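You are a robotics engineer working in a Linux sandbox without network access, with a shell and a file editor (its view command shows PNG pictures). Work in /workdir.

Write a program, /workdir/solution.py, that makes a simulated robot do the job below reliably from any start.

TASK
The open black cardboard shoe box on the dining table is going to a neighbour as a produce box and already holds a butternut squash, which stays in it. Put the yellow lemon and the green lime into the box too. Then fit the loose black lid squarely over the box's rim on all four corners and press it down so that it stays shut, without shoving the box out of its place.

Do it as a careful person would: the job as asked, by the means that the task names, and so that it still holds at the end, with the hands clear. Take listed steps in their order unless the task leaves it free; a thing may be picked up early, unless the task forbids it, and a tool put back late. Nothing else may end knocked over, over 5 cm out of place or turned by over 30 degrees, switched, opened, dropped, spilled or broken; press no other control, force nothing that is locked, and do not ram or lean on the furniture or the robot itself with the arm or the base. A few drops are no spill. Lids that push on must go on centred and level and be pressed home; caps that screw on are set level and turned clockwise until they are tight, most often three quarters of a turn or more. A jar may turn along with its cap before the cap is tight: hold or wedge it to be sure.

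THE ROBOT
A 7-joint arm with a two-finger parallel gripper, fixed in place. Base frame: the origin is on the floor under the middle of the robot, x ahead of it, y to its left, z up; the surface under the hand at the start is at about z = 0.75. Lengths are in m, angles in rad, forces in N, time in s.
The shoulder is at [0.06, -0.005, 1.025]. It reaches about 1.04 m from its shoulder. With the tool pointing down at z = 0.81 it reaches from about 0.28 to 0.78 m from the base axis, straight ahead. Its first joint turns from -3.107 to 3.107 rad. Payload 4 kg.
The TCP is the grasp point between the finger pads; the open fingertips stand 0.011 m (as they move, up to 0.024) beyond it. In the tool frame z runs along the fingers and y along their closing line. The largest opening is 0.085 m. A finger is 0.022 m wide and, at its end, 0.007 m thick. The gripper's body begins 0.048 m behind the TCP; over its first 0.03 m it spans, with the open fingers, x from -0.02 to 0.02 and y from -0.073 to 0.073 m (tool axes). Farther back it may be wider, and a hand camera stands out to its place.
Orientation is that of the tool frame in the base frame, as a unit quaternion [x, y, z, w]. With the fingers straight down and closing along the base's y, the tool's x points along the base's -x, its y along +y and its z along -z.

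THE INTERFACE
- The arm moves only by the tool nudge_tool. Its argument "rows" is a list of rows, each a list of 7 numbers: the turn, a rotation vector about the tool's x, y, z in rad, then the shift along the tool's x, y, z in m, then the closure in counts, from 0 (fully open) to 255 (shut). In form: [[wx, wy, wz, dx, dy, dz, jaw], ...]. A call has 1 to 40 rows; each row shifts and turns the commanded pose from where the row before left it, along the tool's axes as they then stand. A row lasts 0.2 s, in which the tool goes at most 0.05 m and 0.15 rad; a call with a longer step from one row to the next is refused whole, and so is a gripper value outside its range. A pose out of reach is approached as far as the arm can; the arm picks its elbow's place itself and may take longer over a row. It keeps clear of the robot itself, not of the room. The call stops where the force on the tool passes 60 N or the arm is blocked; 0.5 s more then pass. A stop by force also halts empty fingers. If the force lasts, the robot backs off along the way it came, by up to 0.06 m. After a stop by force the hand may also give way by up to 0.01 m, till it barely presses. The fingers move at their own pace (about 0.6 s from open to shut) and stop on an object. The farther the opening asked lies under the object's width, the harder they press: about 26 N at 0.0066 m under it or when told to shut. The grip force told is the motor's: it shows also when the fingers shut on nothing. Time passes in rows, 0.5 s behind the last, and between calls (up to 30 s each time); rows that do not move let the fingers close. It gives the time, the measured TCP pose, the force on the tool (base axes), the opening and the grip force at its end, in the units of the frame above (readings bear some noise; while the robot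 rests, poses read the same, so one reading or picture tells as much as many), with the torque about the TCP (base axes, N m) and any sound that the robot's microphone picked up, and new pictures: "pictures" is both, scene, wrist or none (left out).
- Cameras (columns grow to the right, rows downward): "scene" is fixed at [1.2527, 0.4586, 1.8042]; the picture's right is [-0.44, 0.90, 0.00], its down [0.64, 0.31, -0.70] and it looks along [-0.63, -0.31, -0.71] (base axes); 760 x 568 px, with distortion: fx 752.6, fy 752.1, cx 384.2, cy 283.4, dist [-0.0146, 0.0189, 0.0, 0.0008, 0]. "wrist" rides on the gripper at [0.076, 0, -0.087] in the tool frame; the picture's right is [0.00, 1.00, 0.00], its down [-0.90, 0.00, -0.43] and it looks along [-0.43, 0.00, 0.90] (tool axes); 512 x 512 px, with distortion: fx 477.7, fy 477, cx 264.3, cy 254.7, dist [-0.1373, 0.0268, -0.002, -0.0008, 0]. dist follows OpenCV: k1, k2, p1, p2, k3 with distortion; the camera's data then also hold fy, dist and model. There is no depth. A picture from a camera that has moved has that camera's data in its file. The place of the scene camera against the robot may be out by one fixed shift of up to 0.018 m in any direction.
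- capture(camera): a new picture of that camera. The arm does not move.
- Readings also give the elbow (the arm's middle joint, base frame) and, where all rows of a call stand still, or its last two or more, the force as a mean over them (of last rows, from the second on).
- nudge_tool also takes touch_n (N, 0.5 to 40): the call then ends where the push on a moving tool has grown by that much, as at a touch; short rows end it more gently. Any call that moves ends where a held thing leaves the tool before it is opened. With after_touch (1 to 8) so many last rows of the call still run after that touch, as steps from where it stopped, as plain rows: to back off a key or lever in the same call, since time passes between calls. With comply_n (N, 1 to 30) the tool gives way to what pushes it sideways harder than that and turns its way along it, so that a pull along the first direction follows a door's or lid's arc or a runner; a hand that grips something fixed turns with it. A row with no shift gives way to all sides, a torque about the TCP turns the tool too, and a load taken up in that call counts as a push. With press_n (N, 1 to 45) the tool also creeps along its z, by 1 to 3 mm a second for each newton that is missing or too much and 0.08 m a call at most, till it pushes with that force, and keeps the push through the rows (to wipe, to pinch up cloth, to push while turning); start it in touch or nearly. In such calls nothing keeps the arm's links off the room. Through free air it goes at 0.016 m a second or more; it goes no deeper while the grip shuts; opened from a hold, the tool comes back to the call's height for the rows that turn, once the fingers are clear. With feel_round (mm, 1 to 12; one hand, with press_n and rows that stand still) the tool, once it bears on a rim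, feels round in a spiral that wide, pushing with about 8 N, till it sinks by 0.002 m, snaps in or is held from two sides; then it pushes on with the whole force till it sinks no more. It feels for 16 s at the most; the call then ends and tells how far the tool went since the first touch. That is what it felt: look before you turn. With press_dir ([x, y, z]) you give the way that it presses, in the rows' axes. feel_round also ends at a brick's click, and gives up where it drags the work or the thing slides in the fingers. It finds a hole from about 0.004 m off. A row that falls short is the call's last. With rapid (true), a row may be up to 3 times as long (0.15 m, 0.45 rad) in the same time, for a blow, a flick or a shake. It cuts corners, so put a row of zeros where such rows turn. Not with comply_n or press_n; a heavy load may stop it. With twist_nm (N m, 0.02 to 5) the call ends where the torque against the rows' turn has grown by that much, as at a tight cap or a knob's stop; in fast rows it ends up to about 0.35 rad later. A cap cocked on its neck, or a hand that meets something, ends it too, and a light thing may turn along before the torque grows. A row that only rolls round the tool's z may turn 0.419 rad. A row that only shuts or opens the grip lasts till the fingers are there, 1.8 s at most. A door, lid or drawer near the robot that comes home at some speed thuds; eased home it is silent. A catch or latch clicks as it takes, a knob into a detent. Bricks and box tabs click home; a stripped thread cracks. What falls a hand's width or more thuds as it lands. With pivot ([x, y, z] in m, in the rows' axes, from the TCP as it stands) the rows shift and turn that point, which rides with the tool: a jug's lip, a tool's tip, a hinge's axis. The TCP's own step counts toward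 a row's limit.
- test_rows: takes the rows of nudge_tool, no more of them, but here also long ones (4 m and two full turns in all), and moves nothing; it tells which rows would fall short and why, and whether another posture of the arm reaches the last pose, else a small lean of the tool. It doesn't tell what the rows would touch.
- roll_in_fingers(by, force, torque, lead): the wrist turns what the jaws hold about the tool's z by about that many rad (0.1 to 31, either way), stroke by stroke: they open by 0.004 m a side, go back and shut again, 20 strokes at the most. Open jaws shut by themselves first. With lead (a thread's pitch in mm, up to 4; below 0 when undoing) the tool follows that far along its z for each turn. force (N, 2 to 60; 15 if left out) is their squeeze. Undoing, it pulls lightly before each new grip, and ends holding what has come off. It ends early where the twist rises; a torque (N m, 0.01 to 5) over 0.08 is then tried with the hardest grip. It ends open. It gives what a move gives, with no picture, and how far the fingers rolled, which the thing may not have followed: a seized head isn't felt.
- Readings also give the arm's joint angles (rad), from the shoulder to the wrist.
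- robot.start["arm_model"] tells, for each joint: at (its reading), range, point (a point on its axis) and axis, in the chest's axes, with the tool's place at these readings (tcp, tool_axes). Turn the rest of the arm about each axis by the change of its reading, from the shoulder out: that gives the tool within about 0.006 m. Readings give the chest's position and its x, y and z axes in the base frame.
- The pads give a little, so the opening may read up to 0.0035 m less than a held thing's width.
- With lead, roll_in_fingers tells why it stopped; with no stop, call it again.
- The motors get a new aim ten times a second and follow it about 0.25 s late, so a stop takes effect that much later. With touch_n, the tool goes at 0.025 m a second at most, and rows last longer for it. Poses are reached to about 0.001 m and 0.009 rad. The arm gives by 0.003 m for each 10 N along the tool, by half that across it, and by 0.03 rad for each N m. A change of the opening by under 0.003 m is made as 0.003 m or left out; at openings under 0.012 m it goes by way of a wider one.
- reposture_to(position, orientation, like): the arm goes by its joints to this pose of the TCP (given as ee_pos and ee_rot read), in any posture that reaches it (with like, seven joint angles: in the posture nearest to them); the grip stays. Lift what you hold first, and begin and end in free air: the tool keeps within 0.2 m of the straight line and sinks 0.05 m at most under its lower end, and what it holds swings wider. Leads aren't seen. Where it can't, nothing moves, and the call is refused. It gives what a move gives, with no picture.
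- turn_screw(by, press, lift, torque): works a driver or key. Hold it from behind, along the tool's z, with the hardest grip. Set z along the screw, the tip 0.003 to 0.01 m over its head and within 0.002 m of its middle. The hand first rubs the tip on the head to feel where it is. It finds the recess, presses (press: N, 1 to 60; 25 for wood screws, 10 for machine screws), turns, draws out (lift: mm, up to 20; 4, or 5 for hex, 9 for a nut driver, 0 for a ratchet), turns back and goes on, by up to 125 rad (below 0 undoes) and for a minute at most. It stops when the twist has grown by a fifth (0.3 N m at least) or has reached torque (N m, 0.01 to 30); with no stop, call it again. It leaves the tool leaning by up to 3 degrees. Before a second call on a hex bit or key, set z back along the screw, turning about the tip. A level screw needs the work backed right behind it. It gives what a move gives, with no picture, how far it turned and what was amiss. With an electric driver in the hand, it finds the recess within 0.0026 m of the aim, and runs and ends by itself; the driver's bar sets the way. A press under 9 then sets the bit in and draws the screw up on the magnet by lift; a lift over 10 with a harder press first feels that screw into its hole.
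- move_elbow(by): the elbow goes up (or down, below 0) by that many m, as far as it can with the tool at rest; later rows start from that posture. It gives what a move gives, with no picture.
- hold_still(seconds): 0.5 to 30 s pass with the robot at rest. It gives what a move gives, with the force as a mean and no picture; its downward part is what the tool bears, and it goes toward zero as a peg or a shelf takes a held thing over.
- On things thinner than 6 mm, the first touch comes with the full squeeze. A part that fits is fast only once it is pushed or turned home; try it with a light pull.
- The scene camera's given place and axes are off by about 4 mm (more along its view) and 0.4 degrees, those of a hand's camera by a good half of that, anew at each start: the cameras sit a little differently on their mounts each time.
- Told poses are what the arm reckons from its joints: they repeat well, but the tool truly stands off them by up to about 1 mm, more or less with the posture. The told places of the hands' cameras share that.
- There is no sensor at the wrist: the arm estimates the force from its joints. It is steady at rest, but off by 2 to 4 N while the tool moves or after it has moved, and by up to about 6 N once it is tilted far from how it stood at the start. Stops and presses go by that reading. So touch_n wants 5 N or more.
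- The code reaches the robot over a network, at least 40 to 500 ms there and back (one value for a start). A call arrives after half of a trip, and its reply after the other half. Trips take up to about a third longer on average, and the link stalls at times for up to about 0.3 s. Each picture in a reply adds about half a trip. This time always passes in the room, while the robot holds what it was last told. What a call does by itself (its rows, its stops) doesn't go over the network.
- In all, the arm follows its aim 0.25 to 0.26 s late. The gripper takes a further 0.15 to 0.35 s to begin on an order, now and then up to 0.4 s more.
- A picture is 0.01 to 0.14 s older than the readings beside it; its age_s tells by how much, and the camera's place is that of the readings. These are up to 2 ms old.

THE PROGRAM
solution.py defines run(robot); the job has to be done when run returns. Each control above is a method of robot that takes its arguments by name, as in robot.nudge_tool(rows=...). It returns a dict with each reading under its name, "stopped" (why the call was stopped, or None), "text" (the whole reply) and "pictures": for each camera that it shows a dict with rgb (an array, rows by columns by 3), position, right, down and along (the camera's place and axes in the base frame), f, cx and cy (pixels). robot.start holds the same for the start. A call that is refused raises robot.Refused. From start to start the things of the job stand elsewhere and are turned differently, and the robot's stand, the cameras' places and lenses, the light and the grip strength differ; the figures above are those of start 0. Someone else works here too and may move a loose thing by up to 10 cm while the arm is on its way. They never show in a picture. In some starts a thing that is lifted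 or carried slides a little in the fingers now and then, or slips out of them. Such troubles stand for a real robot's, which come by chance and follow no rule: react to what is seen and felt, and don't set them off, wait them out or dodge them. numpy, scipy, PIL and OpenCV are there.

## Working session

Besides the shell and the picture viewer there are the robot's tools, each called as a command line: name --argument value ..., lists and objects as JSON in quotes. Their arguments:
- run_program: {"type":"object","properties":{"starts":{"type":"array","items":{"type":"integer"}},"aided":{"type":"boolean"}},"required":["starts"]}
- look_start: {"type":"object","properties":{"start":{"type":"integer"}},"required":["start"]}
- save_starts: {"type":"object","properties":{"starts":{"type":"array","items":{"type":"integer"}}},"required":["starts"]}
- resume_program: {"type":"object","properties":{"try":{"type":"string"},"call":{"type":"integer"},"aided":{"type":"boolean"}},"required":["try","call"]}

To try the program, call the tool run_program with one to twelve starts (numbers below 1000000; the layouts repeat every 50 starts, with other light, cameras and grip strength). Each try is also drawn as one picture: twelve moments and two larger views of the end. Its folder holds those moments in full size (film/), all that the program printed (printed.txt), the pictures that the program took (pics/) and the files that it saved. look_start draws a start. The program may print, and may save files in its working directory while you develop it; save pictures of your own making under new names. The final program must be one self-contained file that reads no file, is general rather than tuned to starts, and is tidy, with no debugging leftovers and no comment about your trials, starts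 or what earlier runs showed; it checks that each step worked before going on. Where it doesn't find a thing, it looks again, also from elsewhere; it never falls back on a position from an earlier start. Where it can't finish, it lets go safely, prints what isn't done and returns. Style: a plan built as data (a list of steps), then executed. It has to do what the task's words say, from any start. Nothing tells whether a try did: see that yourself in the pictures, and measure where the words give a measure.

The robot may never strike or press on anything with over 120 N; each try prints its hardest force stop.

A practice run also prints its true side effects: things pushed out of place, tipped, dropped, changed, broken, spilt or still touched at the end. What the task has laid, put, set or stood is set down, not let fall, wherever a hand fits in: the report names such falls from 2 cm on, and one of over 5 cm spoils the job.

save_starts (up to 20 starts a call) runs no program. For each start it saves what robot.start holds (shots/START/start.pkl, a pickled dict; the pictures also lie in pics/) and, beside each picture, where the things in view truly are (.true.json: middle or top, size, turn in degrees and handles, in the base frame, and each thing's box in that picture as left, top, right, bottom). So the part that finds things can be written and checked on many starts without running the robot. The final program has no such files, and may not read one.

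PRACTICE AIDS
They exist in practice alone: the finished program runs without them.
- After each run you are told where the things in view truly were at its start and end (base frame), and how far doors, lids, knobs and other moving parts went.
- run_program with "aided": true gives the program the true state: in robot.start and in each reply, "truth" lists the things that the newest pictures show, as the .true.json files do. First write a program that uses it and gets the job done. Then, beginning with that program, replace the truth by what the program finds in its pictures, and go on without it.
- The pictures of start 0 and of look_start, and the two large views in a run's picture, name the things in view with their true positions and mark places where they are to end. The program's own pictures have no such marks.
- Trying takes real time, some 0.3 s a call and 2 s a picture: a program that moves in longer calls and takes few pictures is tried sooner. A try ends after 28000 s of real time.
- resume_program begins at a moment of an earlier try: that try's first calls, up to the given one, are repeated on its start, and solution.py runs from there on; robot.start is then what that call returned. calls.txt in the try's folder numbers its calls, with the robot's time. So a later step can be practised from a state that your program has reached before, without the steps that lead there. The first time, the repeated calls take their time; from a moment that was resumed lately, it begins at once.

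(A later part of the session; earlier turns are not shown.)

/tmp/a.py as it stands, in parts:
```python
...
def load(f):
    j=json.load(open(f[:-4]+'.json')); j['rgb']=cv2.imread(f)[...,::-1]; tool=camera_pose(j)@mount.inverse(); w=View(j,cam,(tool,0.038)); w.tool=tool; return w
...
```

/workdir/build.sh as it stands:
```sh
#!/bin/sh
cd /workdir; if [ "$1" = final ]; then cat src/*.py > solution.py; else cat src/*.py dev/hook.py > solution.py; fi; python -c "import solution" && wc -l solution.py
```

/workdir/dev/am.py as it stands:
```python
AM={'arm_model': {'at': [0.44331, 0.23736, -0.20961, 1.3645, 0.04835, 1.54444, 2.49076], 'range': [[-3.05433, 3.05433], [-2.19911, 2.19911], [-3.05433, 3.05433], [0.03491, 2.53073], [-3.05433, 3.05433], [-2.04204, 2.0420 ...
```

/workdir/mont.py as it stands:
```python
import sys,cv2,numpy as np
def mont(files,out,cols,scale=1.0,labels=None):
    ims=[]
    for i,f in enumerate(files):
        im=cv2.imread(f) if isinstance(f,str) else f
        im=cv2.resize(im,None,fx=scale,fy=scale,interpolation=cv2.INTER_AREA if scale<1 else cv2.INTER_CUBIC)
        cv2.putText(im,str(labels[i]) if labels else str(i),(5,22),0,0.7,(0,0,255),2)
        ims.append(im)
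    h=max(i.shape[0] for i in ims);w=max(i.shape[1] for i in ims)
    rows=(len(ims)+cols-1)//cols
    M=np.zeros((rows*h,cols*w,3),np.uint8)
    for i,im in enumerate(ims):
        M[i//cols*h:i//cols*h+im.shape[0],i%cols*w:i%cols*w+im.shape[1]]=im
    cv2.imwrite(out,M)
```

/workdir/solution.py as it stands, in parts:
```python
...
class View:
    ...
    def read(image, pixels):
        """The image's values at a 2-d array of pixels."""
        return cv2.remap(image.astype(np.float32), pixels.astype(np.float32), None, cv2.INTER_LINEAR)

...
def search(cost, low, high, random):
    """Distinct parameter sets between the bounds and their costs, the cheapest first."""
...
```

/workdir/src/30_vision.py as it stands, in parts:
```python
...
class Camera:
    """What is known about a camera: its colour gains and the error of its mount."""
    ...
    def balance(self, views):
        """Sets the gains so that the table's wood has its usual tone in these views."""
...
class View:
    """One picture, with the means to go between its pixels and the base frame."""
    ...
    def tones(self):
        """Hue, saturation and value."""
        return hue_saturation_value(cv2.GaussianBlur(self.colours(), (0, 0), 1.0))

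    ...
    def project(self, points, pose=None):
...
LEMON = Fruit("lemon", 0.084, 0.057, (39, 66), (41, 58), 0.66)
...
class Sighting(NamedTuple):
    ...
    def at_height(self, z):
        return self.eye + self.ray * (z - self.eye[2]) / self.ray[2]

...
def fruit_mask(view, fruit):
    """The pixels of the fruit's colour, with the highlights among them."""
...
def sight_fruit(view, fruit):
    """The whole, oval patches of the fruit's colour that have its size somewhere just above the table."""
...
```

```bash
cd /workdir && cat src/50_fruit.py src/60_lid.py; python -m pyflakes --version; awk 'length>120{print FILENAME": "FNR": "length}' src/*.py
```

```text
# ---------------------------------------------------------------------------------------------
# Choosing how to take a fruit and where to set it down
# ---------------------------------------------------------------------------------------------

RELEASE = 0.012


class HandField:
    """The distance from the space that the hand, and a fruit in it, sweep on their way in along the tool's z."""

    STEP = 0.0025
    LOW, HIGH = np.array([-0.09, -0.11, -0.22]), np.array([0.13, 0.11, 0.08])

    def __init__(self, opening, fruit=None, in_hand=None):
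        grid = lattice(*(np.arange(a, b, self.STEP, dtype=np.float32) for a, b in zip(self.LOW, self.HIGH)))
        gaps = reduce(np.minimum, (block_gap(grid, *block) for block in zip(*np.float32(hand_blocks(opening)))))
        if fruit:
            for layer, gap in zip(grid, gaps):
                local = in_hand.local(layer) + 1e-9
                outside = np.linalg.norm(local, axis=-1) * (1 - 1 / np.linalg.norm(local / fruit.radii, axis=-1))
                np.minimum(gap, outside, out=gap)
        self.gaps = np.minimum.accumulate(gaps[..., ::-1], axis=2)[..., ::-1]

    def __call__(self, tcps, tools, points):
        """The distances of the points, for each of a batch of poses."""
        local = (points[None] - tcps[:, None]).astype(np.float32) @ tools.astype(np.float32)
        cells = np.clip((local - self.LOW) / self.STEP + 0.5, 0, np.array(self.gaps.shape) - 1).astype(np.int32)
        return self.gaps[cells[..., 0], cells[..., 1], cells[..., 2]]


def search(cost, low, high, random):
    """Distinct parameter sets between the bounds and their costs, the cheapest first."""
    low, high = np.array(low), np.array(high)
    samples = random.uniform(low, high, (3000, len(low)))
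    costs = np.concatenate([cost(part) for part in np.split(samples, 10)])

    def leaders(count):
        order = np.argsort(costs)
        cells = np.round(5 * (samples[order] - low) / (high - low))
        return order[np.sort(np.unique(cells, axis=0, return_index=True)[1])[:count]]

    for spread, count in ((0.1, 100), (0.07, 60), (0.05, 40), (0.03, 25), (0.02, 20), (0.01, 20)):
        fresh = np.resize(samples[leaders(count)], (600, len(low)))
        fresh = np.clip(fresh + spread * (high - low) * random.normal(size=fresh.shape), low, high)
        samples, costs = np.vstack([samples, fresh]), np.concatenate([costs, cost(fresh)])
    best = leaders(40)
    return samples[best], costs[best]


def leaning(lean_x, lean_y, yaw):
    """Batches of tool axes that point down, turned by yaw and then leaned."""
    return turn(np.column_stack([lean_x, lean_y, 0 * yaw])) @ turn(np.outer(yaw, UP)) @ TOOL_DOWN


def hover(pose):
    """The pose drawn back along the tool's z into free air."""
    return pose.backed((CLEAR_Z - pose.p[2]) / -pose.R[2, 2])


def reach_cost(tcps, tools):
    above = tcps + tools[..., 2] * (CLEAR_Z - tcps[:, 2:]) / tools[:, 2:, 2]
    return (np.maximum(np.maximum(stretch(tcps, tools), stretch(above, tools)) - REACH + 0.025, 0) / 0.01) ** 2


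def tightness(gaps, scale):
    """A cost that rises steeply as a gap closes, and on in a straight line beyond."""
    return np.where(gaps > 0, np.exp(-np.abs(gaps) / scale), 1 - gaps / scale)


def lowest_fingertip(tcps, tools, opening):
    corners = lattice([-0.011, 0.011], [-opening / 2 - 0.008, opening / 2 + 0.008], [fingertip(opening)])
    return tcps[:, 2] + (tools[:, 2] @ corners.reshape(-1, 3).T).min(1)


def nearby(points, place, most, random):
    points = points[np.linalg.norm((points - place)[:, :2], axis=1) < 0.19]
    return np.vstack([random.permutation(points)[:most], place + UP])


def first_in_reach(arm, poses, costs, limit):
    """Of the cheapest few poses that the arm can go in to, the easiest: the pose, and the posture above it."""
    options = []
    for pose, cost in zip(poses, costs):
        if cost > limit or len(options) >= 4:
            break
        way = arm.chain([hover(pose), pose.backed(0.1), pose])
        if way:
            options.append((cost + 0.5 * way[0], pose, way[1][0]))
    if not options:
        raise Trouble("the hand finds no room within reach")
    return min(options, key=lambda option: option[0])[1:]


def plan_grasp(arm, fruit, clutter):
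    """A grip across the fruit that keeps the hand off everything else."""
    lying = arm.room.fruit[fruit]
    field = HandField(fruit.opening)
    solid = nearby(arm.room.surfaces(fruit), lying.p, 1500, arm.random)
    clutter = nearby(clutter[::5], lying.p, 1500, arm.random)

    def poses(x):
        tools = leaning(*x.T[:3])
        return lying.p - x[:, 3:] * tools[..., 2], tools

    def cost(x):
        tcps, tools = poses(x)
        lowest = np.minimum(lowest_fingertip(tcps, tools, fruit.opening), lowest_fingertip(tcps, tools, fruit.width))
        askew = np.abs(tools[..., 1] @ lying.R[:, 0]) * (fruit.length - fruit.width)
        crowding = np.exp(-np.maximum(field(tcps, tools, clutter), 0) / 0.004).sum(1)
        return (25 * tightness(field(tcps, tools, solid).min(1), 0.004) + 2 * np.log1p(crowding)
                + 12 * tightness(lowest - lying.p[2] + fruit.width / 2, 0.002) + reach_cost(tcps, tools)
                + (askew / 0.007) ** 2 + (tools[:, 2, 1] / 0.3) ** 2 + (np.hypot(*x.T[:2]) / 0.5) ** 2
                + (x[:, 3] / 0.008) ** 2)

    x, costs = search(cost, [-0.8, -0.8, -np.pi, 0.0], [0.8, 0.8, np.pi, 0.014], arm.random)
    return first_in_reach(arm, map(Pose, *poses(x)), costs, 30)


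def plan_set_down(arm, fruit, in_hand, avoid):
    """A pose that lays the held fruit on the box's floor, with room to open the fingers."""
    box = arm.room.box
    field = HandField(arm.opening + RELEASE, fruit, in_hand)
    solid = arm.room.surfaces(fruit)
    solid = solid[over_block(solid, box, BOX, 0.005)]

    def poses(x):
        tools = leaning(*x.T[:3])
        sag = np.linalg.norm((tools @ in_hand.R)[:, 2] * fruit.radii, axis=1)
        middles = box.place(np.column_stack([x[:, 3:], CARD - BOX[2] + sag]))
        return middles - tools @ in_hand.p, tools

    def cost(x):
        tcps, tools = poses(x)
        shunned = sum(8 * np.exp(-np.linalg.norm(tcps - place, axis=1) / 0.02) for place in avoid)
        return (20 * tightness(field(tcps, tools, solid).min(1), 0.005) + reach_cost(tcps, tools) + shunned
                + 4 * tightness(lowest_fingertip(tcps, tools, arm.opening) - TABLE_Z - CARD, 0.003)
                + (np.hypot(*x.T[:2]) / 0.3) ** 2)

    bounds = np.array([0.35, 0.35, np.pi, *(BOX[:2] - fruit.width) / 2])
    x, costs = search(cost, -bounds, bounds, arm.random)
    return first_in_reach(arm, map(Pose, *poses(x)), costs, 30)


# ---------------------------------------------------------------------------------------------
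# Choosing how to take the lid and how to bring it onto the box
# ---------------------------------------------------------------------------------------------

CARRY_Z = TABLE_Z + TALLEST + 0.18  # A lid that tips in the fingers still clears everything from here.
OVERHANG = 0.065
SLANTS = np.radians([-15, -10, -5, 0, 5, 10])
MOST_TILT = np.radians(14)
SLIP_OFF = np.radians(5)  # The lower finger leaves the lid tipped down by this much, or its tip would hook the skirt.
LID_BALLS = lattice([-0.125, -0.04, 0.04, 0.125], [-0.065, 0.065], [-LID[2] / 2]).reshape(-1, 3)

# The lid goes on by one far corner: that corner is hung outside the box's and drawn against its side, then the other
# far corner is let down. Each row: how far that corner is beyond the box's end, beside it and under its rim; how far
# the held corner is beside the box; the pitch and the roll in degrees.
SEATING = [(0.010, 0.015, -0.030, 0.012, 10, 7),
           (0.010, 0.015, 0.013, 0.012, 10, 7),
           (0.008, -0.011, 0.013, 0.005, 10, 7),
           (0.008, -0.011, 0.013, 0.005, 10, -1),
           (0.000, -0.002, 0.030, 0.001, 9.7, 0)]


def lid_grip(side, slant):
    """The tool's pose in the lid's frame, pinching a corner at its -x end with the camera looking along its side.

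    The lower finger bears both skirts that meet there, so the lid cannot topple between the pads.
    """
    axes = frame(heading(side * slant), side * UP)
    corner_in_hand = [0.0085 + 0.028 * min(np.tan(slant), 0), 0, -0.011]
    return Pose(np.array([-1, side, -1]) * LID / 2 - axes @ corner_in_hand, axes)


def fit_held_lid(view, lid, side, random):
    """The pose of the lid in the fingers, from the outline of its side, and how well that shows.

    A lid that slides droops and swivels about the pinched corner. Its side may shine at this low angle, so edges
    count whichever way they step; edges within the side count against it.
    """
    length, y, height = LID[0] / 2, side * (LID[1] / 2 - 0.0005), LID[2] - 0.001
    lines = [(length - x, y, z, 1, X) for x in 0.39 - np.geomspace(0.16, 0.39, 35) for z in (-0.001, -height)]
    lines += [(length - x, y, z, -0.4 if x else 1, UP)
              for x in (0, *np.arange(0.02, 0.1, 0.01)) for z in np.linspace(-0.006, 0.006 - height, 16)]
    points, weights, along = (np.array([line[part] for line in lines]) for part in (slice(3), 3, 4))
    pivot = Pose(np.array([-1, side, -1]) * LID / 2 + [0.014, -side * 0.009, 0], turn(UP, -side * 0.98))
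    spread = np.array([0.0002, 0.0002, 0.0008, 0.01, 0.08, 0.04])

    def contrasts(changes, blur):
        moved = [pivot.local(p) @ turn(-changes[:, 3:]) + changes[:, None, :3] for p in (points, points + along / 500)]
        pixels, ahead = (view.project((lid @ pivot).place(p)) for p in moved)
        tangent = (ahead - pixels) / np.linalg.norm(ahead - pixels, axis=-1, keepdims=True)
        image = cv2.GaussianBlur(np.sqrt(view.colours() + 0.01), (0, 0), blur) * blur
        dy, dx = (view.read(slope, pixels) for slope in np.gradient(image, axis=(0, 1)))
        tx, ty = tangent[..., :1], tangent[..., 1:]
        step = np.maximum(np.linalg.norm(dx * ty - dy * tx, axis=-1) - np.linalg.norm(dx * tx + dy * ty, axis=-1), 0)
        return np.sqrt(step / (step + 0.1)) * view.read(view.clear, pixels)

    changes = random.normal(size=(3000, 6)) * spread + [0, 0, 0, 0, 0.04, 0]
    for blur, scale in ((3, 0.3), (3, 0.2), (2, 0.15), (2, 0.1), (1.5, 0.06), (1.5, 0.04), (1.5, 0.02), (1.5, 0.01)):
        scores = np.concatenate([contrasts(part, blur) @ weights for part in np.array_split(changes, 4)])
        best = changes[np.argsort(0.5 * ((changes / spread) ** 2).sum(1) - scores)[:40]]
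        changes = np.vstack([best, np.resize(best, (800, 6)) + scale * spread * random.normal(size=(800, 6))])
    return (lid @ pivot).changed(best[0]) @ pivot.inverse(), contrasts(best[:1], blur)[0, weights > 0].mean()


def seating_poses(box, low_side):
    """The poses that the lid goes through to get onto the box, with its +x end leading."""
    corner = np.array([LID[0] / 2 - CARD, low_side * (LID[1] / 2 - CARD), -LID[2]])
    poses = []
    for beyond, beside, under, held_beside, pitch, roll in SEATING:
        yaw = low_side * (beside - held_beside) / BOX[0]
        R = turn(UP, yaw) @ turn(Y, np.radians(pitch)) @ turn(X, -low_side * np.radians(roll))
        place = np.array([BOX[0] / 2 + beyond, low_side * (BOX[1] / 2 + beside), -under])
        poses.append(box @ Pose(place - R @ corner, R))
    return poses


def swing(start, end, count=9):
    """Poses that take the wrist round in front of the shoulder from one pose to the other."""
    wrists = [pose.backed(WRIST_BACK).p - SHOULDER for pose in (start, end)]
    polar = np.array([[np.hypot(x, y), np.arctan2(y, x), z] for x, y, z in wrists])
    spin, poses = turn_vector(end.R @ start.R.T), []
    for t in np.linspace(0, 1, count + 1)[1:]:
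        radius, azimuth, z = polar[0] + t * (polar[1] - polar[0])
        radius += (0.38 - radius) * 0.7 * np.sin(np.pi * t)
        poses.append(Pose(SHOULDER + radius * heading(azimuth) + z * UP, turn(spin, t) @ start.R).backed(-WRIST_BACK))
    return poses


def carry_poses(start, box, grip, low_side):
    """The tool's way from a pose in free air with the lid, over the box, down, and away without it."""
    seats = [pose @ grip for pose in seating_poses(box, low_side)]
    away = seats[-1].backed(0.055)
    return swing(start, box.at_height(CARRY_Z) @ grip), [seats[0], seats[2], seats[-1], away, away.at_height(CLEAR_Z)]


class LidPlan(NamedTuple):
    cost: float
    lid: Pose
    box: Pose
    grip: Pose
    side: int
    posture: np.ndarray


def run_up(lid, grip):
    """The tool's way in to the lid: in free air, halfway down, before its end, and round it."""
    grasp = lid @ grip
    before = grasp.backed(0.05)
    return [before.at_height(CLEAR_Z), before.at_height(RIM_Z), before, grasp]


def lift_off(grasp):
    """The tool's way straight up with the lid."""
    return [grasp.at_height(z) for z in (RIM_Z, CLEAR_Z, CARRY_Z - LID[2] / 2)]


def overhang(room, lid, grip):
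    """How far the lower finger stays from the table's edge."""
    return -room.edge.local((lid @ grip).place([[x, 0, 0.024] for x in (-0.011, 0.011)]))[:, 0].max()


def plan_lid(arm):
    """The easiest way to pinch a corner of the lid that overhangs the table and carry it onto the box, or None.

    The hand should end up between the box and the table's edge, not low over the things farther in.
    """
    room, plans = arm.room, []
    for box, lid, side, slant in product(both_ways(room.box), both_ways(room.lid), (1, -1), SLANTS):
        grip = lid_grip(side, slant)
        if overhang(room, lid, grip) < 0.008:
            continue
        taking = run_up(lid, grip) + lift_off(lid @ grip)
        carry, landing = carry_poses(taking[-1], box, grip, side)
        way = arm.chain(taking + carry + landing)
        if way:
            farther_in = (box.R @ grip.p) @ room.edge.R[:, 0] > 0
            plans.append(LidPlan(way[0] + 20 * abs(slant) + 25 * farther_in, lid, box, grip, side, way[1][0]))
    return min(plans, key=lambda plan: plan.cost, default=None)
python3.13: No module named pyflakes
```

```bash
cd /workdir && ./build.sh final && cat > /tmp/tidy.py <<'EOF'
import ast, re, collections
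src=open('/workdir/solution.py').read()
tree=ast.parse(src)
loads=collections.Counter()
for n in ast.walk(tree):
    if isinstance(n,ast.Name) and isinstance(n.ctx,ast.Load): loads[n.id]+=1
    if isinstance(n,ast.Attribute) and isinstance(n.ctx,ast.Load): loads[n.attr]+=1
for n in ast.walk(tree):
    if isinstance(n,(ast.FunctionDef,ast.ClassDef)) and not loads[n.name] and not n.name.startswith('__'): print('unused def',n.name)
    if isinstance(n,ast.Name) and isinstance(n.ctx,ast.Store) and not loads[n.id] and n.id!='_': print('unused var',n.id,n.lineno)
    if isinstance(n,ast.Attribute) and isinstance(n.ctx,ast.Store) and not loads[n.attr]: print('unused attr',n.attr,n.lineno)
    if isinstance(n,(ast.Import,ast.ImportFrom)):
        for a in n.names:
            if not loads[(a.asname or a.name)]: print('unused import',a.name)
for f in ast.walk(tree):
    if isinstance(f,ast.FunctionDef):
        l={n.id for n in ast.walk(f) if isinstance(n,ast.Name) and isinstance(n.ctx,ast.Load)}
        for a in f.args.args:
            if a.arg not in l and a.arg!='self': print('unused arg',f.name,a.arg)
        for n in ast.walk(f):
            if isinstance(n,ast.Name) and isinstance(n.ctx,ast.Store) and n.id not in l and n.id!='_': print('unused local',f.name,n.id)
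lines=src.split('\n')
for i,l in enumerate(lines):
    if l.startswith('# -----') and not lines[i-1].startswith('#'):
        k=0
        while lines[i-1-k]=='': k+=1
        if k!=2: print('blank lines before header',i+1,k)
    if l!=l.rstrip(): print('trailing',i+1)
    if len(l)>120: print('long',i+1)
print([ (i+1,l) for i,l in enumerate(lines) if re.search(r'open\(|pickle|truth|debug|TODO|start \d|trial|imwrite|\.save',l)])
print([ (i+1,l.strip()) for i,l in enumerate(lines) if 'print(' in l])
EOF
python /tmp/tidy.py; tail -c 300 solution.py
```

```text
1850 solution.py
unused def run
blank lines before header 464 1
[]
[(1829, 'print(f"{goal}: {trouble}")'), (1848, 'print("Not done:", "; ".join(left.goal for left in PLAN[i:]))'), (1850, 'print("The lemon and the lime are in the box, and its lid is shut.")')]
reak
    return False


def run(robot):
    job = Job(robot)
    for i, step in enumerate(PLAN):
        if not carry_out(job, step):
            print("Not done:", "; ".join(left.goal for left in PLAN[i:]))
            return
    print("The lemon and the lime are in the box, and its lid is shut.")
```

```bash
cd /workdir && (echo; cat src/30_vision.py) > /tmp/v.py && mv /tmp/v.py src/30_vision.py && ./build.sh final && python /tmp/tidy.py && md5sum solution.py
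```

```text
1851 solution.py
unused def run
[]
[(1830, 'print(f"{goal}: {trouble}")'), (1849, 'print("Not done:", "; ".join(left.goal for left in PLAN[i:]))'), (1851, 'print("The lemon and the lime are in the box, and its lid is shut.")')]
d7fee759dcce735f4a7306acdf387523  solution.py
```

run_program --starts '[3124,3125,3126,3127,3128,3129,3130,3131,3132,3133,3134,3135]'

```text
start 3124: the program ran to its end; ended at 360 s after 227 calls; force stops 0; side effects: none; picture: runs/059_start3124/film.png
truly, at the start (base frame, m): lemon middle [0.919, -0.119, 0.778], turned -98.0 degrees; shoe box middle [0.6, 0.06, 0.808], turned -90.0 degrees; lime middle [0.789, 0.07, 0.773], turned -148.0 degrees; butternut squash middle [0.635, 0.058, 0.804], turned -90.0 degrees; napkin middle [0.62, -0.221, 0.752], its own corners [[0.73, -0.129, 0.751], [0.723, -0.128, 0.752], [0.725, -0.136, 0.753], [0.727, -0.139, 0.754]], 26% lying open
truly, at the end (base frame, m): shoe box middle [0.601, 0.06, 0.808], turned -90.0 degrees; box lid middle [0.601, 0.06, 0.852], turned -90.0 degrees
truly, parts that move: dial turns from 0 (shut) to 355 (open) degrees: 0 at the start, 0 to 0 on the way, 0 at the end
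The lemon and the lime are in the box, and its lid is shut.

start 3125: the program ran to its end; ended at 359 s after 256 calls; force stops 0; side effects: none; picture: runs/059_start3125/film.png
truly, at the start (base frame, m): lemon middle [0.692, -0.13, 0.778], turned 31.0 degrees; shoe box middle [0.5, 0.11, 0.808], turned -90.0 degrees; lime middle [0.7, 0.066, 0.773], turned 67.0 degrees
truly, at the end (base frame, m): shoe box middle [0.501, 0.11, 0.808], turned -90.0 degrees; box lid middle [0.501, 0.109, 0.853], turned -90.0 degrees
truly, parts that move: dial turns from 0 (shut) to 355 (open) degrees: 0 at the start, 0 to 0 on the way, 0 at the end
lay the lid on the box: the arm finds no clear way
The lemon and the lime are in the box, and its lid is shut.

start 3126: the program ran to its end; ended at 404 s after 216 calls; force stops 0; side effects: none; picture: runs/059_start3126/film.png
truly, at the start (base frame, m): lemon middle [0.783, -0.018, 0.778], turned 97.0 degrees; shoe box middle [0.5, 0.16, 0.808], turned -90.0 degrees; lime middle [0.668, 0.178, 0.773], turned -160.0 degrees; butternut squash middle [0.535, 0.158, 0.804], turned -90.0 degrees; napkin middle [0.52, -0.121, 0.752], its own corners [[0.63, -0.029, 0.751], [0.623, -0.028, 0.752], [0.625, -0.036, 0.753], [0.627, -0.039, 0.754]], 26% lying open
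truly, at the end (base frame, m): shoe box middle [0.501, 0.16, 0.808], turned -90.0 degrees; box lid middle [0.501, 0.159, 0.853], turned -90.0 degrees
truly, parts that move: dial turns from 0 (shut) to 355 (open) degrees: 0 at the start, 0 to 0 on the way, 0 at the end
The lemon and the lime are in the box, and its lid is shut.

start 3127: the program ran to its end; ended at 364 s after 222 calls; force stops 0; side effects: none; picture: runs/059_start3127/film.png
truly, at the start (base frame, m): lemon middle [0.834, -0.101, 0.778], turned 40.0 degrees; shoe box middle [0.5, 0.11, 0.808], turned -90.0 degrees; lime middle [0.672, 0.114, 0.773], turned 116.0 degrees; butternut squash middle [0.535, 0.108, 0.804], turned -90.0 degrees; napkin middle [0.52, -0.171, 0.752], its own corners [[0.63, -0.079, 0.751], [0.623, -0.078, 0.752], [0.625, -0.086, 0.753], [0.627, -0.089, 0.754]], 26% lying open
truly, at the end (base frame, m): shoe box middle [0.501, 0.109, 0.808], turned -90.0 degrees; box lid middle [0.501, 0.109, 0.852], turned -90.0 degrees
truly, parts that move: dial turns from 0 (shut) to 355 (open) degrees: 0 at the start, 0 to 0 on the way, 0 at the end
The lemon and the lime are in the box, and its lid is shut.

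start 3128: the program ran to its end; ended at 390 s after 220 calls; force stops 0; side effects: none; picture: runs/059_start3128/film.png
truly, at the start (base frame, m): lemon middle [0.679, -0.168, 0.778], turned -82.0 degrees; shoe box middle [0.45, 0.01, 0.808], turned -90.0 degrees; lime middle [0.833, 0.102, 0.773], turned 164.0 degrees; box lid middle [0.35, 0.34, 0.768], turned 180.0 degrees; bud vase middle [0.6, 0.27, 0.825], turned 180.0 degrees; butternut squash middle [0.485, 0.008, 0.804], turned -90.0 degrees
truly, at the end (base frame, m): shoe box middle [0.451, 0.006, 0.808], turned -90.0 degrees; box lid middle [0.451, 0.006, 0.853], turned -90.0 degrees
truly, parts that move: dial turns from 0 (shut) to 355 (open) degrees: 0 at the start, 0 to 0 on the way, 0 at the end
The lemon and the lime are in the box, and its lid is shut.

start 3129: the program ran to its end; ended at 334 s after 213 calls; force stops 0; side effects: none; picture: runs/059_start3129/film.png
truly, at the start (base frame, m): lemon middle [0.849, -0.067, 0.778], turned 58.0 degrees; shoe box middle [0.55, 0.11, 0.808], turned -90.0 degrees; lime middle [0.724, 0.152, 0.773], turned -174.0 degrees; box lid middle [0.45, 0.44, 0.768], turned -180.0 degrees
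truly, at the end (base frame, m): shoe box middle [0.551, 0.107, 0.808], turned -90.0 degrees; box lid middle [0.551, 0.107, 0.852], turned -90.0 degrees
truly, parts that move: dial turns from 0 (shut) to 355 (open) degrees: 0 at the start, 0 to 0 on the way, 0 at the end
The lemon and the lime are in the box, and its lid is shut.

start 3130: the program ran to its end; ended at 368 s after 219 calls; force stops 0; side effects: none; picture: runs/059_start3130/film.png
truly, at the start (base frame, m): lemon middle [0.66, 0.073, 0.778], turned 150.0 degrees; shoe box middle [0.5, 0.16, 0.808], turned -90.0 degrees; lime middle [0.854, -0.006, 0.773], turned 74.0 degrees; napkin middle [0.52, -0.121, 0.752], its own corners [[0.63, -0.029, 0.751], [0.623, -0.028, 0.752], [0.625, -0.036, 0.753], [0.627, -0.039, 0.754]], 26% lying open
truly, at the end (base frame, m): shoe box middle [0.501, 0.16, 0.808], turned -90.0 degrees; box lid middle [0.501, 0.159, 0.853], turned -90.0 degrees
truly, parts that move: dial turns from 0 (shut) to 355 (open) degrees: 0 at the start, 0 to 0 on the way, 0 at the end
The lemon and the lime are in the box, and its lid is shut.

start 3131: the program ran to its end; ended at 411 s after 224 calls; force stops 0; side effects: none; picture: runs/059_start3131/film.png
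truly, at the start (base frame, m): lemon middle [0.846, -0.086, 0.778], turned 165.0 degrees; shoe box middle [0.55, 0.16, 0.808], turned -90.0 degrees; lime middle [0.702, 0.078, 0.773], turned -94.0 degrees; napkin middle [0.57, -0.121, 0.752], its own corners [[0.68, -0.029, 0.751], [0.673, -0.028, 0.752], [0.675, -0.036, 0.753], [0.677, -0.039, 0.754]], 26% lying open; butternut squash middle [0.585, 0.158, 0.804], turned -90.0 degrees
truly, at the end (base frame, m): shoe box middle [0.551, 0.156, 0.808], turned -90.0 degrees; box lid middle [0.551, 0.156, 0.852], turned -89.0 degrees
truly, parts that move: dial turns from 0 (shut) to 355 (open) degrees: 0 at the start, 0 to 0 on the way, 0 at the end
The lemon and the lime are in the box, and its lid is shut.

start 3132: the program ran to its end; ended at 412 s after 214 calls; force stops 0; side effects: none; picture: runs/059_start3132/film.png
truly, at the start (base frame, m): lemon middle [0.762, -0.06, 0.778], turned -137.0 degrees; shoe box middle [0.55, 0.16, 0.808], turned -90.0 degrees; lime middle [0.738, 0.102, 0.773], turned 161.0 degrees; butternut squash middle [0.585, 0.158, 0.804], turned -90.0 degrees
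truly, at the end (base frame, m): shoe box middle [0.551, 0.16, 0.808], turned -90.0 degrees; box lid middle [0.552, 0.159, 0.853], turned -90.0 degrees
truly, parts that move: dial turns from 0 (shut) to 355 (open) degrees: 0 at the start, 0 to 0 on the way, 0 at the end
The lemon and the lime are in the box, and its lid is shut.

start 3133: the program ran to its end; ended at 345 s after 215 calls; force stops 0; side effects: none; picture: runs/059_start3133/film.png
truly, at the start (base frame, m): lemon middle [0.835, -0.061, 0.778], turned -92.0 degrees; shoe box middle [0.5, 0.11, 0.808], turned -90.0 degrees; lime middle [0.659, 0.043, 0.773], turned 86.0 degrees; butternut squash middle [0.535, 0.108, 0.804], turned -90.0 degrees
truly, at the end (base frame, m): shoe box middle [0.501, 0.11, 0.808], turned -90.0 degrees; box lid middle [0.501, 0.109, 0.853], turned -90.0 degrees
truly, parts that move: dial turns from 0 (shut) to 355 (open) degrees: 0 at the start, 0 to 0 on the way, 0 at the end
The lemon and the lime are in the box, and its lid is shut.

start 3134: the program ran to its end; ended at 440 s after 217 calls; force stops 0; side effects: none; picture: runs/059_start3134/film.png
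truly, at the start (base frame, m): lemon middle [0.781, -0.281, 0.778], turned -75.0 degrees; shoe box middle [0.45, -0.09, 0.808], turned -90.0 degrees; lime middle [0.766, 0.018, 0.773], turned -83.0 degrees; bud vase middle [0.6, 0.17, 0.825], turned 180.0 degrees; box lid middle [0.35, 0.24, 0.768], turned 180.0 degrees; butternut squash middle [0.485, -0.092, 0.804], turned -90.0 degrees; hen shaker middle [0.68, 0.08, 0.784], turned -120.0 degrees; hen shaker middle [0.65, 0.02, 0.784], turned -80.0 degrees
truly, at the end (base frame, m): lemon middle [0.781, -0.281, 0.778], turned -75.0 degrees; shoe box middle [0.45, -0.09, 0.808], turned -90.0 degrees; lime middle [0.766, 0.018, 0.773], turned -83.0 degrees; mug middle [0.768, -0.111, 0.798], turned -140.0 degrees; hen shaker middle [0.65, 0.02, 0.784], turned -80.0 degrees; hen shaker middle [0.68, 0.08, 0.784], turned -120.0 degrees; butternut squash middle [0.485, -0.092, 0.804], turned -90.0 degrees; side plate middle [0.95, -0.23, 0.759], turned 180.0 degrees; bud vase middle [0.6, 0.17, 0.825], turned 180.0 degrees; dial middle [0.7, -0.45, 0.798], turned to 0.0 degrees (shut 0.0, open 355.0); kitchen timer middle [0.7, -0.45, 0.767], turned 150.0 degrees; fork middle [0.95, -0.37, 0.751], turned -176.0 degrees
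truly, parts that move: dial turns from 0 (shut) to 355 (open) degrees: 0 at the start, 0 to 0 on the way, 0 at the end
put the lemon into the box: the lemon is not to be seen
put the lemon into the box: the lemon is not to be seen
put the lemon into the box: the lemon is not to be seen
put the lemon into the box: the lemon is not to be seen
put the lemon into the box: the lemon is not to be seen
put the lemon into the box: the lemon is not to be seen
Not done: put the lemon into the box; put the lime into the box; lay the lid on the box; fit the lid over all four corners; press the lid shut

start 3135: the program ran to its end; ended at 354 s after 215 calls; force stops 0; side effects: none; picture: runs/059_start3135/film.png
truly, at the start (base frame, m): lemon middle [0.766, -0.024, 0.778], turned -126.0 degrees; shoe box middle [0.55, 0.16, 0.808], turned -90.0 degrees; lime middle [0.757, 0.113, 0.773], turned -96.0 degrees; napkin middle [0.57, -0.121, 0.752], its own corners [[0.68, -0.029, 0.751], [0.673, -0.028, 0.752], [0.675, -0.036, 0.753], [0.677, -0.039, 0.754]], 26% lying open; butternut squash middle [0.585, 0.158, 0.804], turned -90.0 degrees
truly, at the end (base frame, m): shoe box middle [0.551, 0.16, 0.808], turned -90.0 degrees; box lid middle [0.551, 0.159, 0.853], turned -90.0 degrees
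truly, parts that move: dial turns from 0 (shut) to 355 (open) degrees: 0 at the start, 0 to 0 on the way, 0 at the end
The lemon and the lime are in the box, and its lid is shut.
```

```bash
cd /workdir && ls runs/059_start3134/ runs/059_start3134/pics | head -60; cat dev/load.py; cat exp.sh; cat dev/hook.py
```

```text
runs/059_start3134/:
calls.txt
film
film.png
pics
printed.txt
solution.py

runs/059_start3134/pics:
000_scene.json
000_scene.png
000_wrist.json
000_wrist.png
004_wrist.json
004_wrist.png
006_wrist.json
006_wrist.png
009_wrist.json
009_wrist.png
013_wrist.json
013_wrist.png
017_wrist.json
017_wrist.png
020_wrist.json
020_wrist.png
027_wrist.json
027_wrist.png
028_scene.json
028_scene.png
029_scene.json
029_scene.png
034_wrist.json
034_wrist.png
037_wrist.json
037_wrist.png
039_wrist.json
039_wrist.png
043_wrist.json
043_wrist.png
046_wrist.json
046_wrist.png
048_wrist.json
048_wrist.png
051_wrist.json
051_wrist.png
054_wrist.json
054_wrist.png
056_wrist.json
056_wrist.png
059_wrist.json
059_wrist.png
061_wrist.json
061_wrist.png
064_wrist.json
064_wrist.png
066_wrist.json
066_wrist.png
069_scene.json
069_scene.png
071_wrist.json
import sys,time; sys.path.insert(0,'/workdir/dev'); sys.path.insert(0,'/workdir')
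from util import start,truth,pickle
from mont import mont
import glob
for f in sorted(glob.glob('/workdir/src/*.py')): exec(compile(open(f).read(),f,'exec'))
def views_of(L,cam=None):
    cam=cam or Camera()
    V=[View(r['pictures']['wrist'],cam,(Pose(np.array(r['ee_pos']),Rotation.from_quat(r['ee_rot']).as_matrix()),r['gripper_width'])) for r in L]
    cam.balance(V[:5])
    return V
SS=(2,7,10,14,19,23,24,34,41,42,49)
np.set_printoptions(suppress=True,linewidth=200)
def run_log(name):
    d=pickle.load(open(glob.glob(f'/workdir/runs/{name}*/log.pkl')[0],'rb')); cam=Camera(); cam.gains=d['gains']; cam.error=d['error']; out=[]
    for r in d['log']:
        tool=Pose(np.array(r['ee_pos']),Rotation.from_quat(r['ee_rot']).as_matrix())
        for k,p in r['pictures'].items():
            v=View(p,cam,(tool,r['gripper_width'])) if k=='wrist' else View(p,Camera()); v.n=r['n']; v.tool=tool; v.kind=k; t=r['truth'] or []; v.truth={x['name']:x for x in (t['things'] if isinstance(t,dict) else t)}; out.append(v)
    return out
bgr=lambda v:np.ascontiguousarray(v.raw[...,::-1])
#!/bin/sh
cd /workdir; cat src/*.py dev/am.py dev/exphead.py $1 > solution.py; python -c "import solution"


# ---- dev hook
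import pickle, time, traceback
_LOG=[]; _run=run; _carry=carry_out; _last={}
def _note(*a):
    with open('notes.txt','a') as f: print(*a,file=f)
class _Spy:
    def __init__(s,r): s._r=r; s.start=r.start; s.Refused=r.Refused; s.n=0
    def __getattr__(s,n):
        def f(**k):
            s.n+=1
            try: r=getattr(s._r,n)(**k)
            except s.Refused as e: _note(s.n,n,'REFUSED',str(e)[:200],np.round(s.last['joint angles'],2),np.round(k.get('like',0),2),np.round(s.last['ee_pos'],2),np.round(k.get('position',0),2)); raise
            if n=='test_rows':
                if 'every row is in reach' not in r['text']: _last['tr']=1; _note(s.n,'test',r['text'][:300].replace('\n',' | '),list(r))
                return r
            if n=='capture':
                _LOG.append({'n':s.n,'pictures':r['pictures'],'truth':r.get('truth'),**{x:s.last[x] for x in ('ee_pos','ee_rot','gripper_width')}})
                t=r.get('truth') or []; t=t['things'] if isinstance(t,dict) else t
                for x in t:
                    if x['name'] not in ('lemon','lime','shoe box','box lid','butternut squash'): continue
                    v=np.array([*x['centre'],x['yaw']/1000,x.get('tilt',0)/1000])
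                    if x['name'] not in _last or np.abs(v-_last[x['name']]).max()>0.0015: _note(s.n,'   T',x['name'],x['centre'],x['yaw'],x.get('tilt')); _last[x['name']]=v
                return r
            s.last=r
            heard=[l for l in r['text'].split('\n') if 'heard' in l]
            if r['stopped'] or heard or 'press_n' in k: _note(s.n,n,round(r['time_s']),np.round(r['ee_pos'],3),'w',r['gripper_width'],'F',r['contact_force'],r['stopped'],heard)
            return r
        return f
def _wrap(name,show):
    f=globals()[name]
    def g(*a,**k):
        r=f(*a,**k); _note(_SPY.n,name,show(r,*a)); return r
    globals()[name]=g
_P=lambda p:None if p is None else f'{np.round(p.p,4)} yaw {np.degrees(p.yaw):.1f} up {np.round(np.degrees(p.R[:2,2]),1)}'
_wrap('look_closely',lambda r,*a:(a[1].name,_P(r)))
_wrap('plan_grasp',lambda r,*a:(np.round(r[0].p,3),np.round(r[0].R[:,2],2),np.round(r[0].R[:,1],2)))
_wrap('plan_set_down',lambda r,*a:(np.round(r[0].p,3),np.round(r[0].R[:,2],2),'w',a[0].opening,a[0].reading['grip_force']))
_wrap('plan_lid',lambda r,*a:r and (round(r.cost,1),r.side,np.round(r.grip.R[:,2],2),_P(r.lid),_P(r.box)))
_wrap('see_lid_on_box',lambda r,*a:(_P(r),None if r is None else np.round((corners(r)[:,2]-SHUT_Z)*1000)))
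_wrap('fit_held_lid',lambda r,v,l,s,_:(round(float(r[1]),2),np.round(1000*(l.local(r[0].place(np.array([.5,s/2,-1])*LID))-np.array([.5,s/2,-1])*LID),1)[1:]))
_wrap('survey',lambda r,j:(_P(j.room.box),_P(j.room.lid),_P(j.room.squash),_P(j.room.edge),np.round(j.eyes.camera.error*1000,1)))
_wrap('fit_blocks',lambda r,v,b,*a:(len(v),[x[1] for x in b],np.round(r[1],2)))
_moved=Watch.moved
def _m(self):
    keep=self.eyes.overview; v=keep(); c=self.covered.copy(); self.eyes.overview=lambda:v; r=_moved(self); del self.eyes.overview
    _note(_SPY.n,'watch',r,int(ndimage.binary_opening(c & ~self.covered, disc(1)).sum()),int(self.covered.sum())); return r
Watch.moved=_m
def carry_out(job,step):
    global _JOB; _JOB=job
    r=_carry(job,step); _note(_SPY.n,'==',step.goal,r,round(job.arm.reading['time_s'])); return r
def run(robot):
    global _SPY; _SPY=_Spy(robot); _SPY.last=robot.start
    try: _run(_SPY)
    except Exception: print(traceback.format_exc()[-900:])
    finally: import resource; _note('rss',resource.getrusage(0).ru_maxrss//1000,'cpu',round(time.process_time())); pickle.dump({'start':robot.start,'log':_LOG,'gains':_JOB.eyes.camera.gains,'error':_JOB.eyes.camera.error},open('log.pkl','wb'))
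```

View /workdir/runs/059_start3134/film.png

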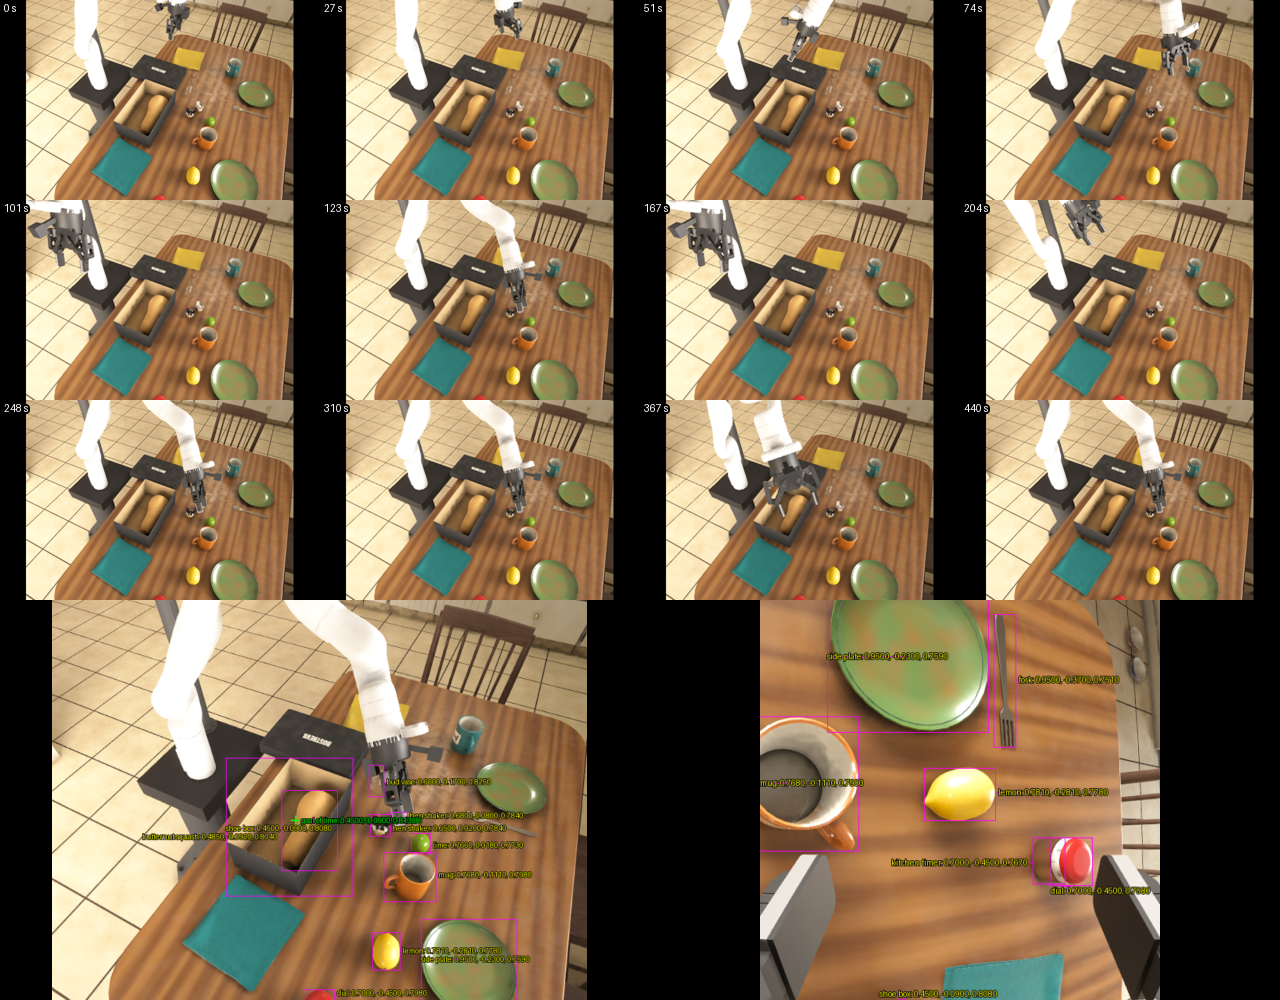

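```bash
cd /workdir && cat runs/059_start3134/pics/009_wrist.json; echo; head -40 runs/059_start3134/calls.txt | cut -c1-150; cat > dev/pics.py <<'EOF'
exec(open('/workdir/dev/load.py').read())
import json, os
from PIL import Image
def pics_of(run, kind='wrist', cam=None):
    cam=cam or Camera(); V=[]
    for f in sorted(glob.glob(f'/workdir/runs/{run}*/pics/*_{kind}.png')):
        p=json.load(open(f[:-4]+'.json')); p['rgb']=np.array(Image.open(f).convert('RGB'))
        v=View(p,cam); v.n=os.path.basename(f)[:3]; V.append(v)
    return V
EOF
```

```text
{"position": [0.6977, -0.2493, 1.2493], "right": [0.0015, -0.9484, -0.3169], "down": [-0.989, 0.0455, -0.1409], "along": [0.148, 0.3136, -0.9379], "f": 477.7, "cx": 264.3, "cy": 254.7, "fy": 477.0, "dist": [-0.1373, 0.0268, -0.002, -0.0008, 0], "model": "radial", "age_s": 0.053}
1 3.6 s reposture_to
2 7.1 s reposture_to
3 7.5 s capture
4 11.3 s reposture_to
5 11.7 s capture
6 15.5 s reposture_to
7 16.0 s capture
8 18.9 s reposture_to
9 21.6 s reposture_to
10 22.0 s capture
11 27.4 s reposture_to
12 30.1 s reposture_to
13 30.6 s capture
14 33.9 s reposture_to
15 34.4 s capture
16 38.7 s reposture_to
17 42.4 s reposture_to
18 46.1 s reposture_to
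19 49.8 s reposture_to
20 50.2 s capture
21 51.5 s capture
22 52.5 s capture
23 56.2 s reposture_to
24 59.4 s reposture_to
25 62.5 s reposture_to
26 63.0 s capture
27 66.3 s reposture_to
28 66.7 s capture
29 70.1 s reposture_to
30 70.5 s capture
31 73.5 s reposture_to
32 76.0 s reposture_to
33 76.5 s capture
34 80.2 s reposture_to
35 80.6 s capture
36 84.8 s reposture_to
37 85.2 s capture
38 88.7 s reposture_to
39 89.2 s capture
40 93.2 s reposture_to
```

```bash
cd /workdir && cat > /tmp/a.py <<'EOF'
exec(open('/workdir/dev/pics.py').read())
V=pics_of('059_start3134'); V[0].camera.balance(V[:5]); print(V[0].camera.gains)
L=np.array([0.781,-0.281,0.778]); tiles=[]
for v in V[:24]:
    px=v.project(L)
    if not (20<px[0]<492 and 20<px[1]<492): continue
    s=sight_fruit(v,LEMON); print(v.n,px.round(),[np.round(x.at_height(0.778),3) for x in s])
    m=fruit_mask(v,LEMON); x,y=px.astype(int)
    im=cv2.copyMakeBorder(np.ascontiguousarray(v.raw),100,100,100,100,0); mm=cv2.copyMakeBorder(m,100,100,100,100,0)
    a=im[y+20:y+180,x+20:x+180].copy(); b=a.copy(); b[mm[y+20:y+180,x+20:x+180]>0]=(255,0,255)
    tiles.append(np.vstack([a,b]))
    h,sa,va=v.tones(); print('   hsv',[(round(float(h[y+d,x])),round(float(sa[y+d,x]),2),round(float(va[y+d,x]),2)) for d in (-15,-8,0,8,15)])
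Image.fromarray(cv2.resize(np.hstack(tiles[:6]),None,fx=1.5,fy=1.5)).save('/tmp/a.png')
EOF
python /tmp/a.py
```

```text
[1.         0.99512195 0.98933333]
006 [455.  34.] [array([ 0.784, -0.285,  0.778])]
   hsv [(60, 0.2, 1.0), (52, 0.7, 0.99), (42, 0.81, 0.95), (41, 0.81, 0.89), (42, 0.9, 0.82)]
009 [453. 236.] [array([ 0.779, -0.286,  0.778])]
   hsv [(62, 0.06, 1.0), (60, 0.44, 1.0), (57, 0.68, 0.99), (46, 0.79, 1.0), (42, 0.79, 0.96)]
013 [459. 443.] []
   hsv [(29, 0.39, 0.25), (29, 0.38, 0.25), (32, 0.37, 0.25), (34, 0.4, 0.24), (33, 0.41, 0.24)]
027 [ 47. 470.] []
   hsv [(28, 0.36, 0.21), (28, 0.37, 0.21), (29, 0.37, 0.21), (29, 0.37, 0.21), (29, 0.38, 0.21)]
034 [254. 256.] []
   hsv [(60, 0.43, 1.0), (60, 0.51, 1.0), (59, 0.62, 0.99), (55, 0.69, 1.0), (49, 0.77, 0.99)]
037 [257. 249.] []
   hsv [(56, 0.04, 0.99), (60, 0.34, 1.0), (57, 0.57, 0.99), (48, 0.73, 1.0), (42, 0.81, 0.97)]
043 [391. 113.] []
   hsv [(60, 0.43, 1.0), (60, 0.57, 0.99), (57, 0.68, 0.99), (49, 0.78, 0.99), (44, 0.85, 0.99)]
061 [218. 291.] [array([ 0.784, -0.285,  0.778])]
   hsv [(53, 0.58, 0.99), (47, 0.72, 0.98), (44, 0.8, 0.93), (43, 0.82, 0.88), (43, 0.88, 0.86)]
064 [258. 256.] []
   hsv [(60, 0.42, 1.0), (60, 0.53, 1.0), (60, 0.61, 1.0), (55, 0.7, 0.99), (49, 0.77, 1.0)]
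066 [258. 252.] []
   hsv [(72, 0.01, 1.0), (60, 0.28, 0.99), (60, 0.51, 1.0), (56, 0.7, 1.0), (45, 0.79, 1.0)]
071 [256. 256.] []
   hsv [(60, 0.4, 0.99), (60, 0.5, 1.0), (60, 0.61, 1.0), (57, 0.69, 1.0), (51, 0.77, 0.99)]
074 [258. 251.] []
   hsv [(100, 0.0, 0.99), (61, 0.27, 1.0), (60, 0.51, 1.0), (56, 0.69, 0.99), (46, 0.79, 1.0)]
```

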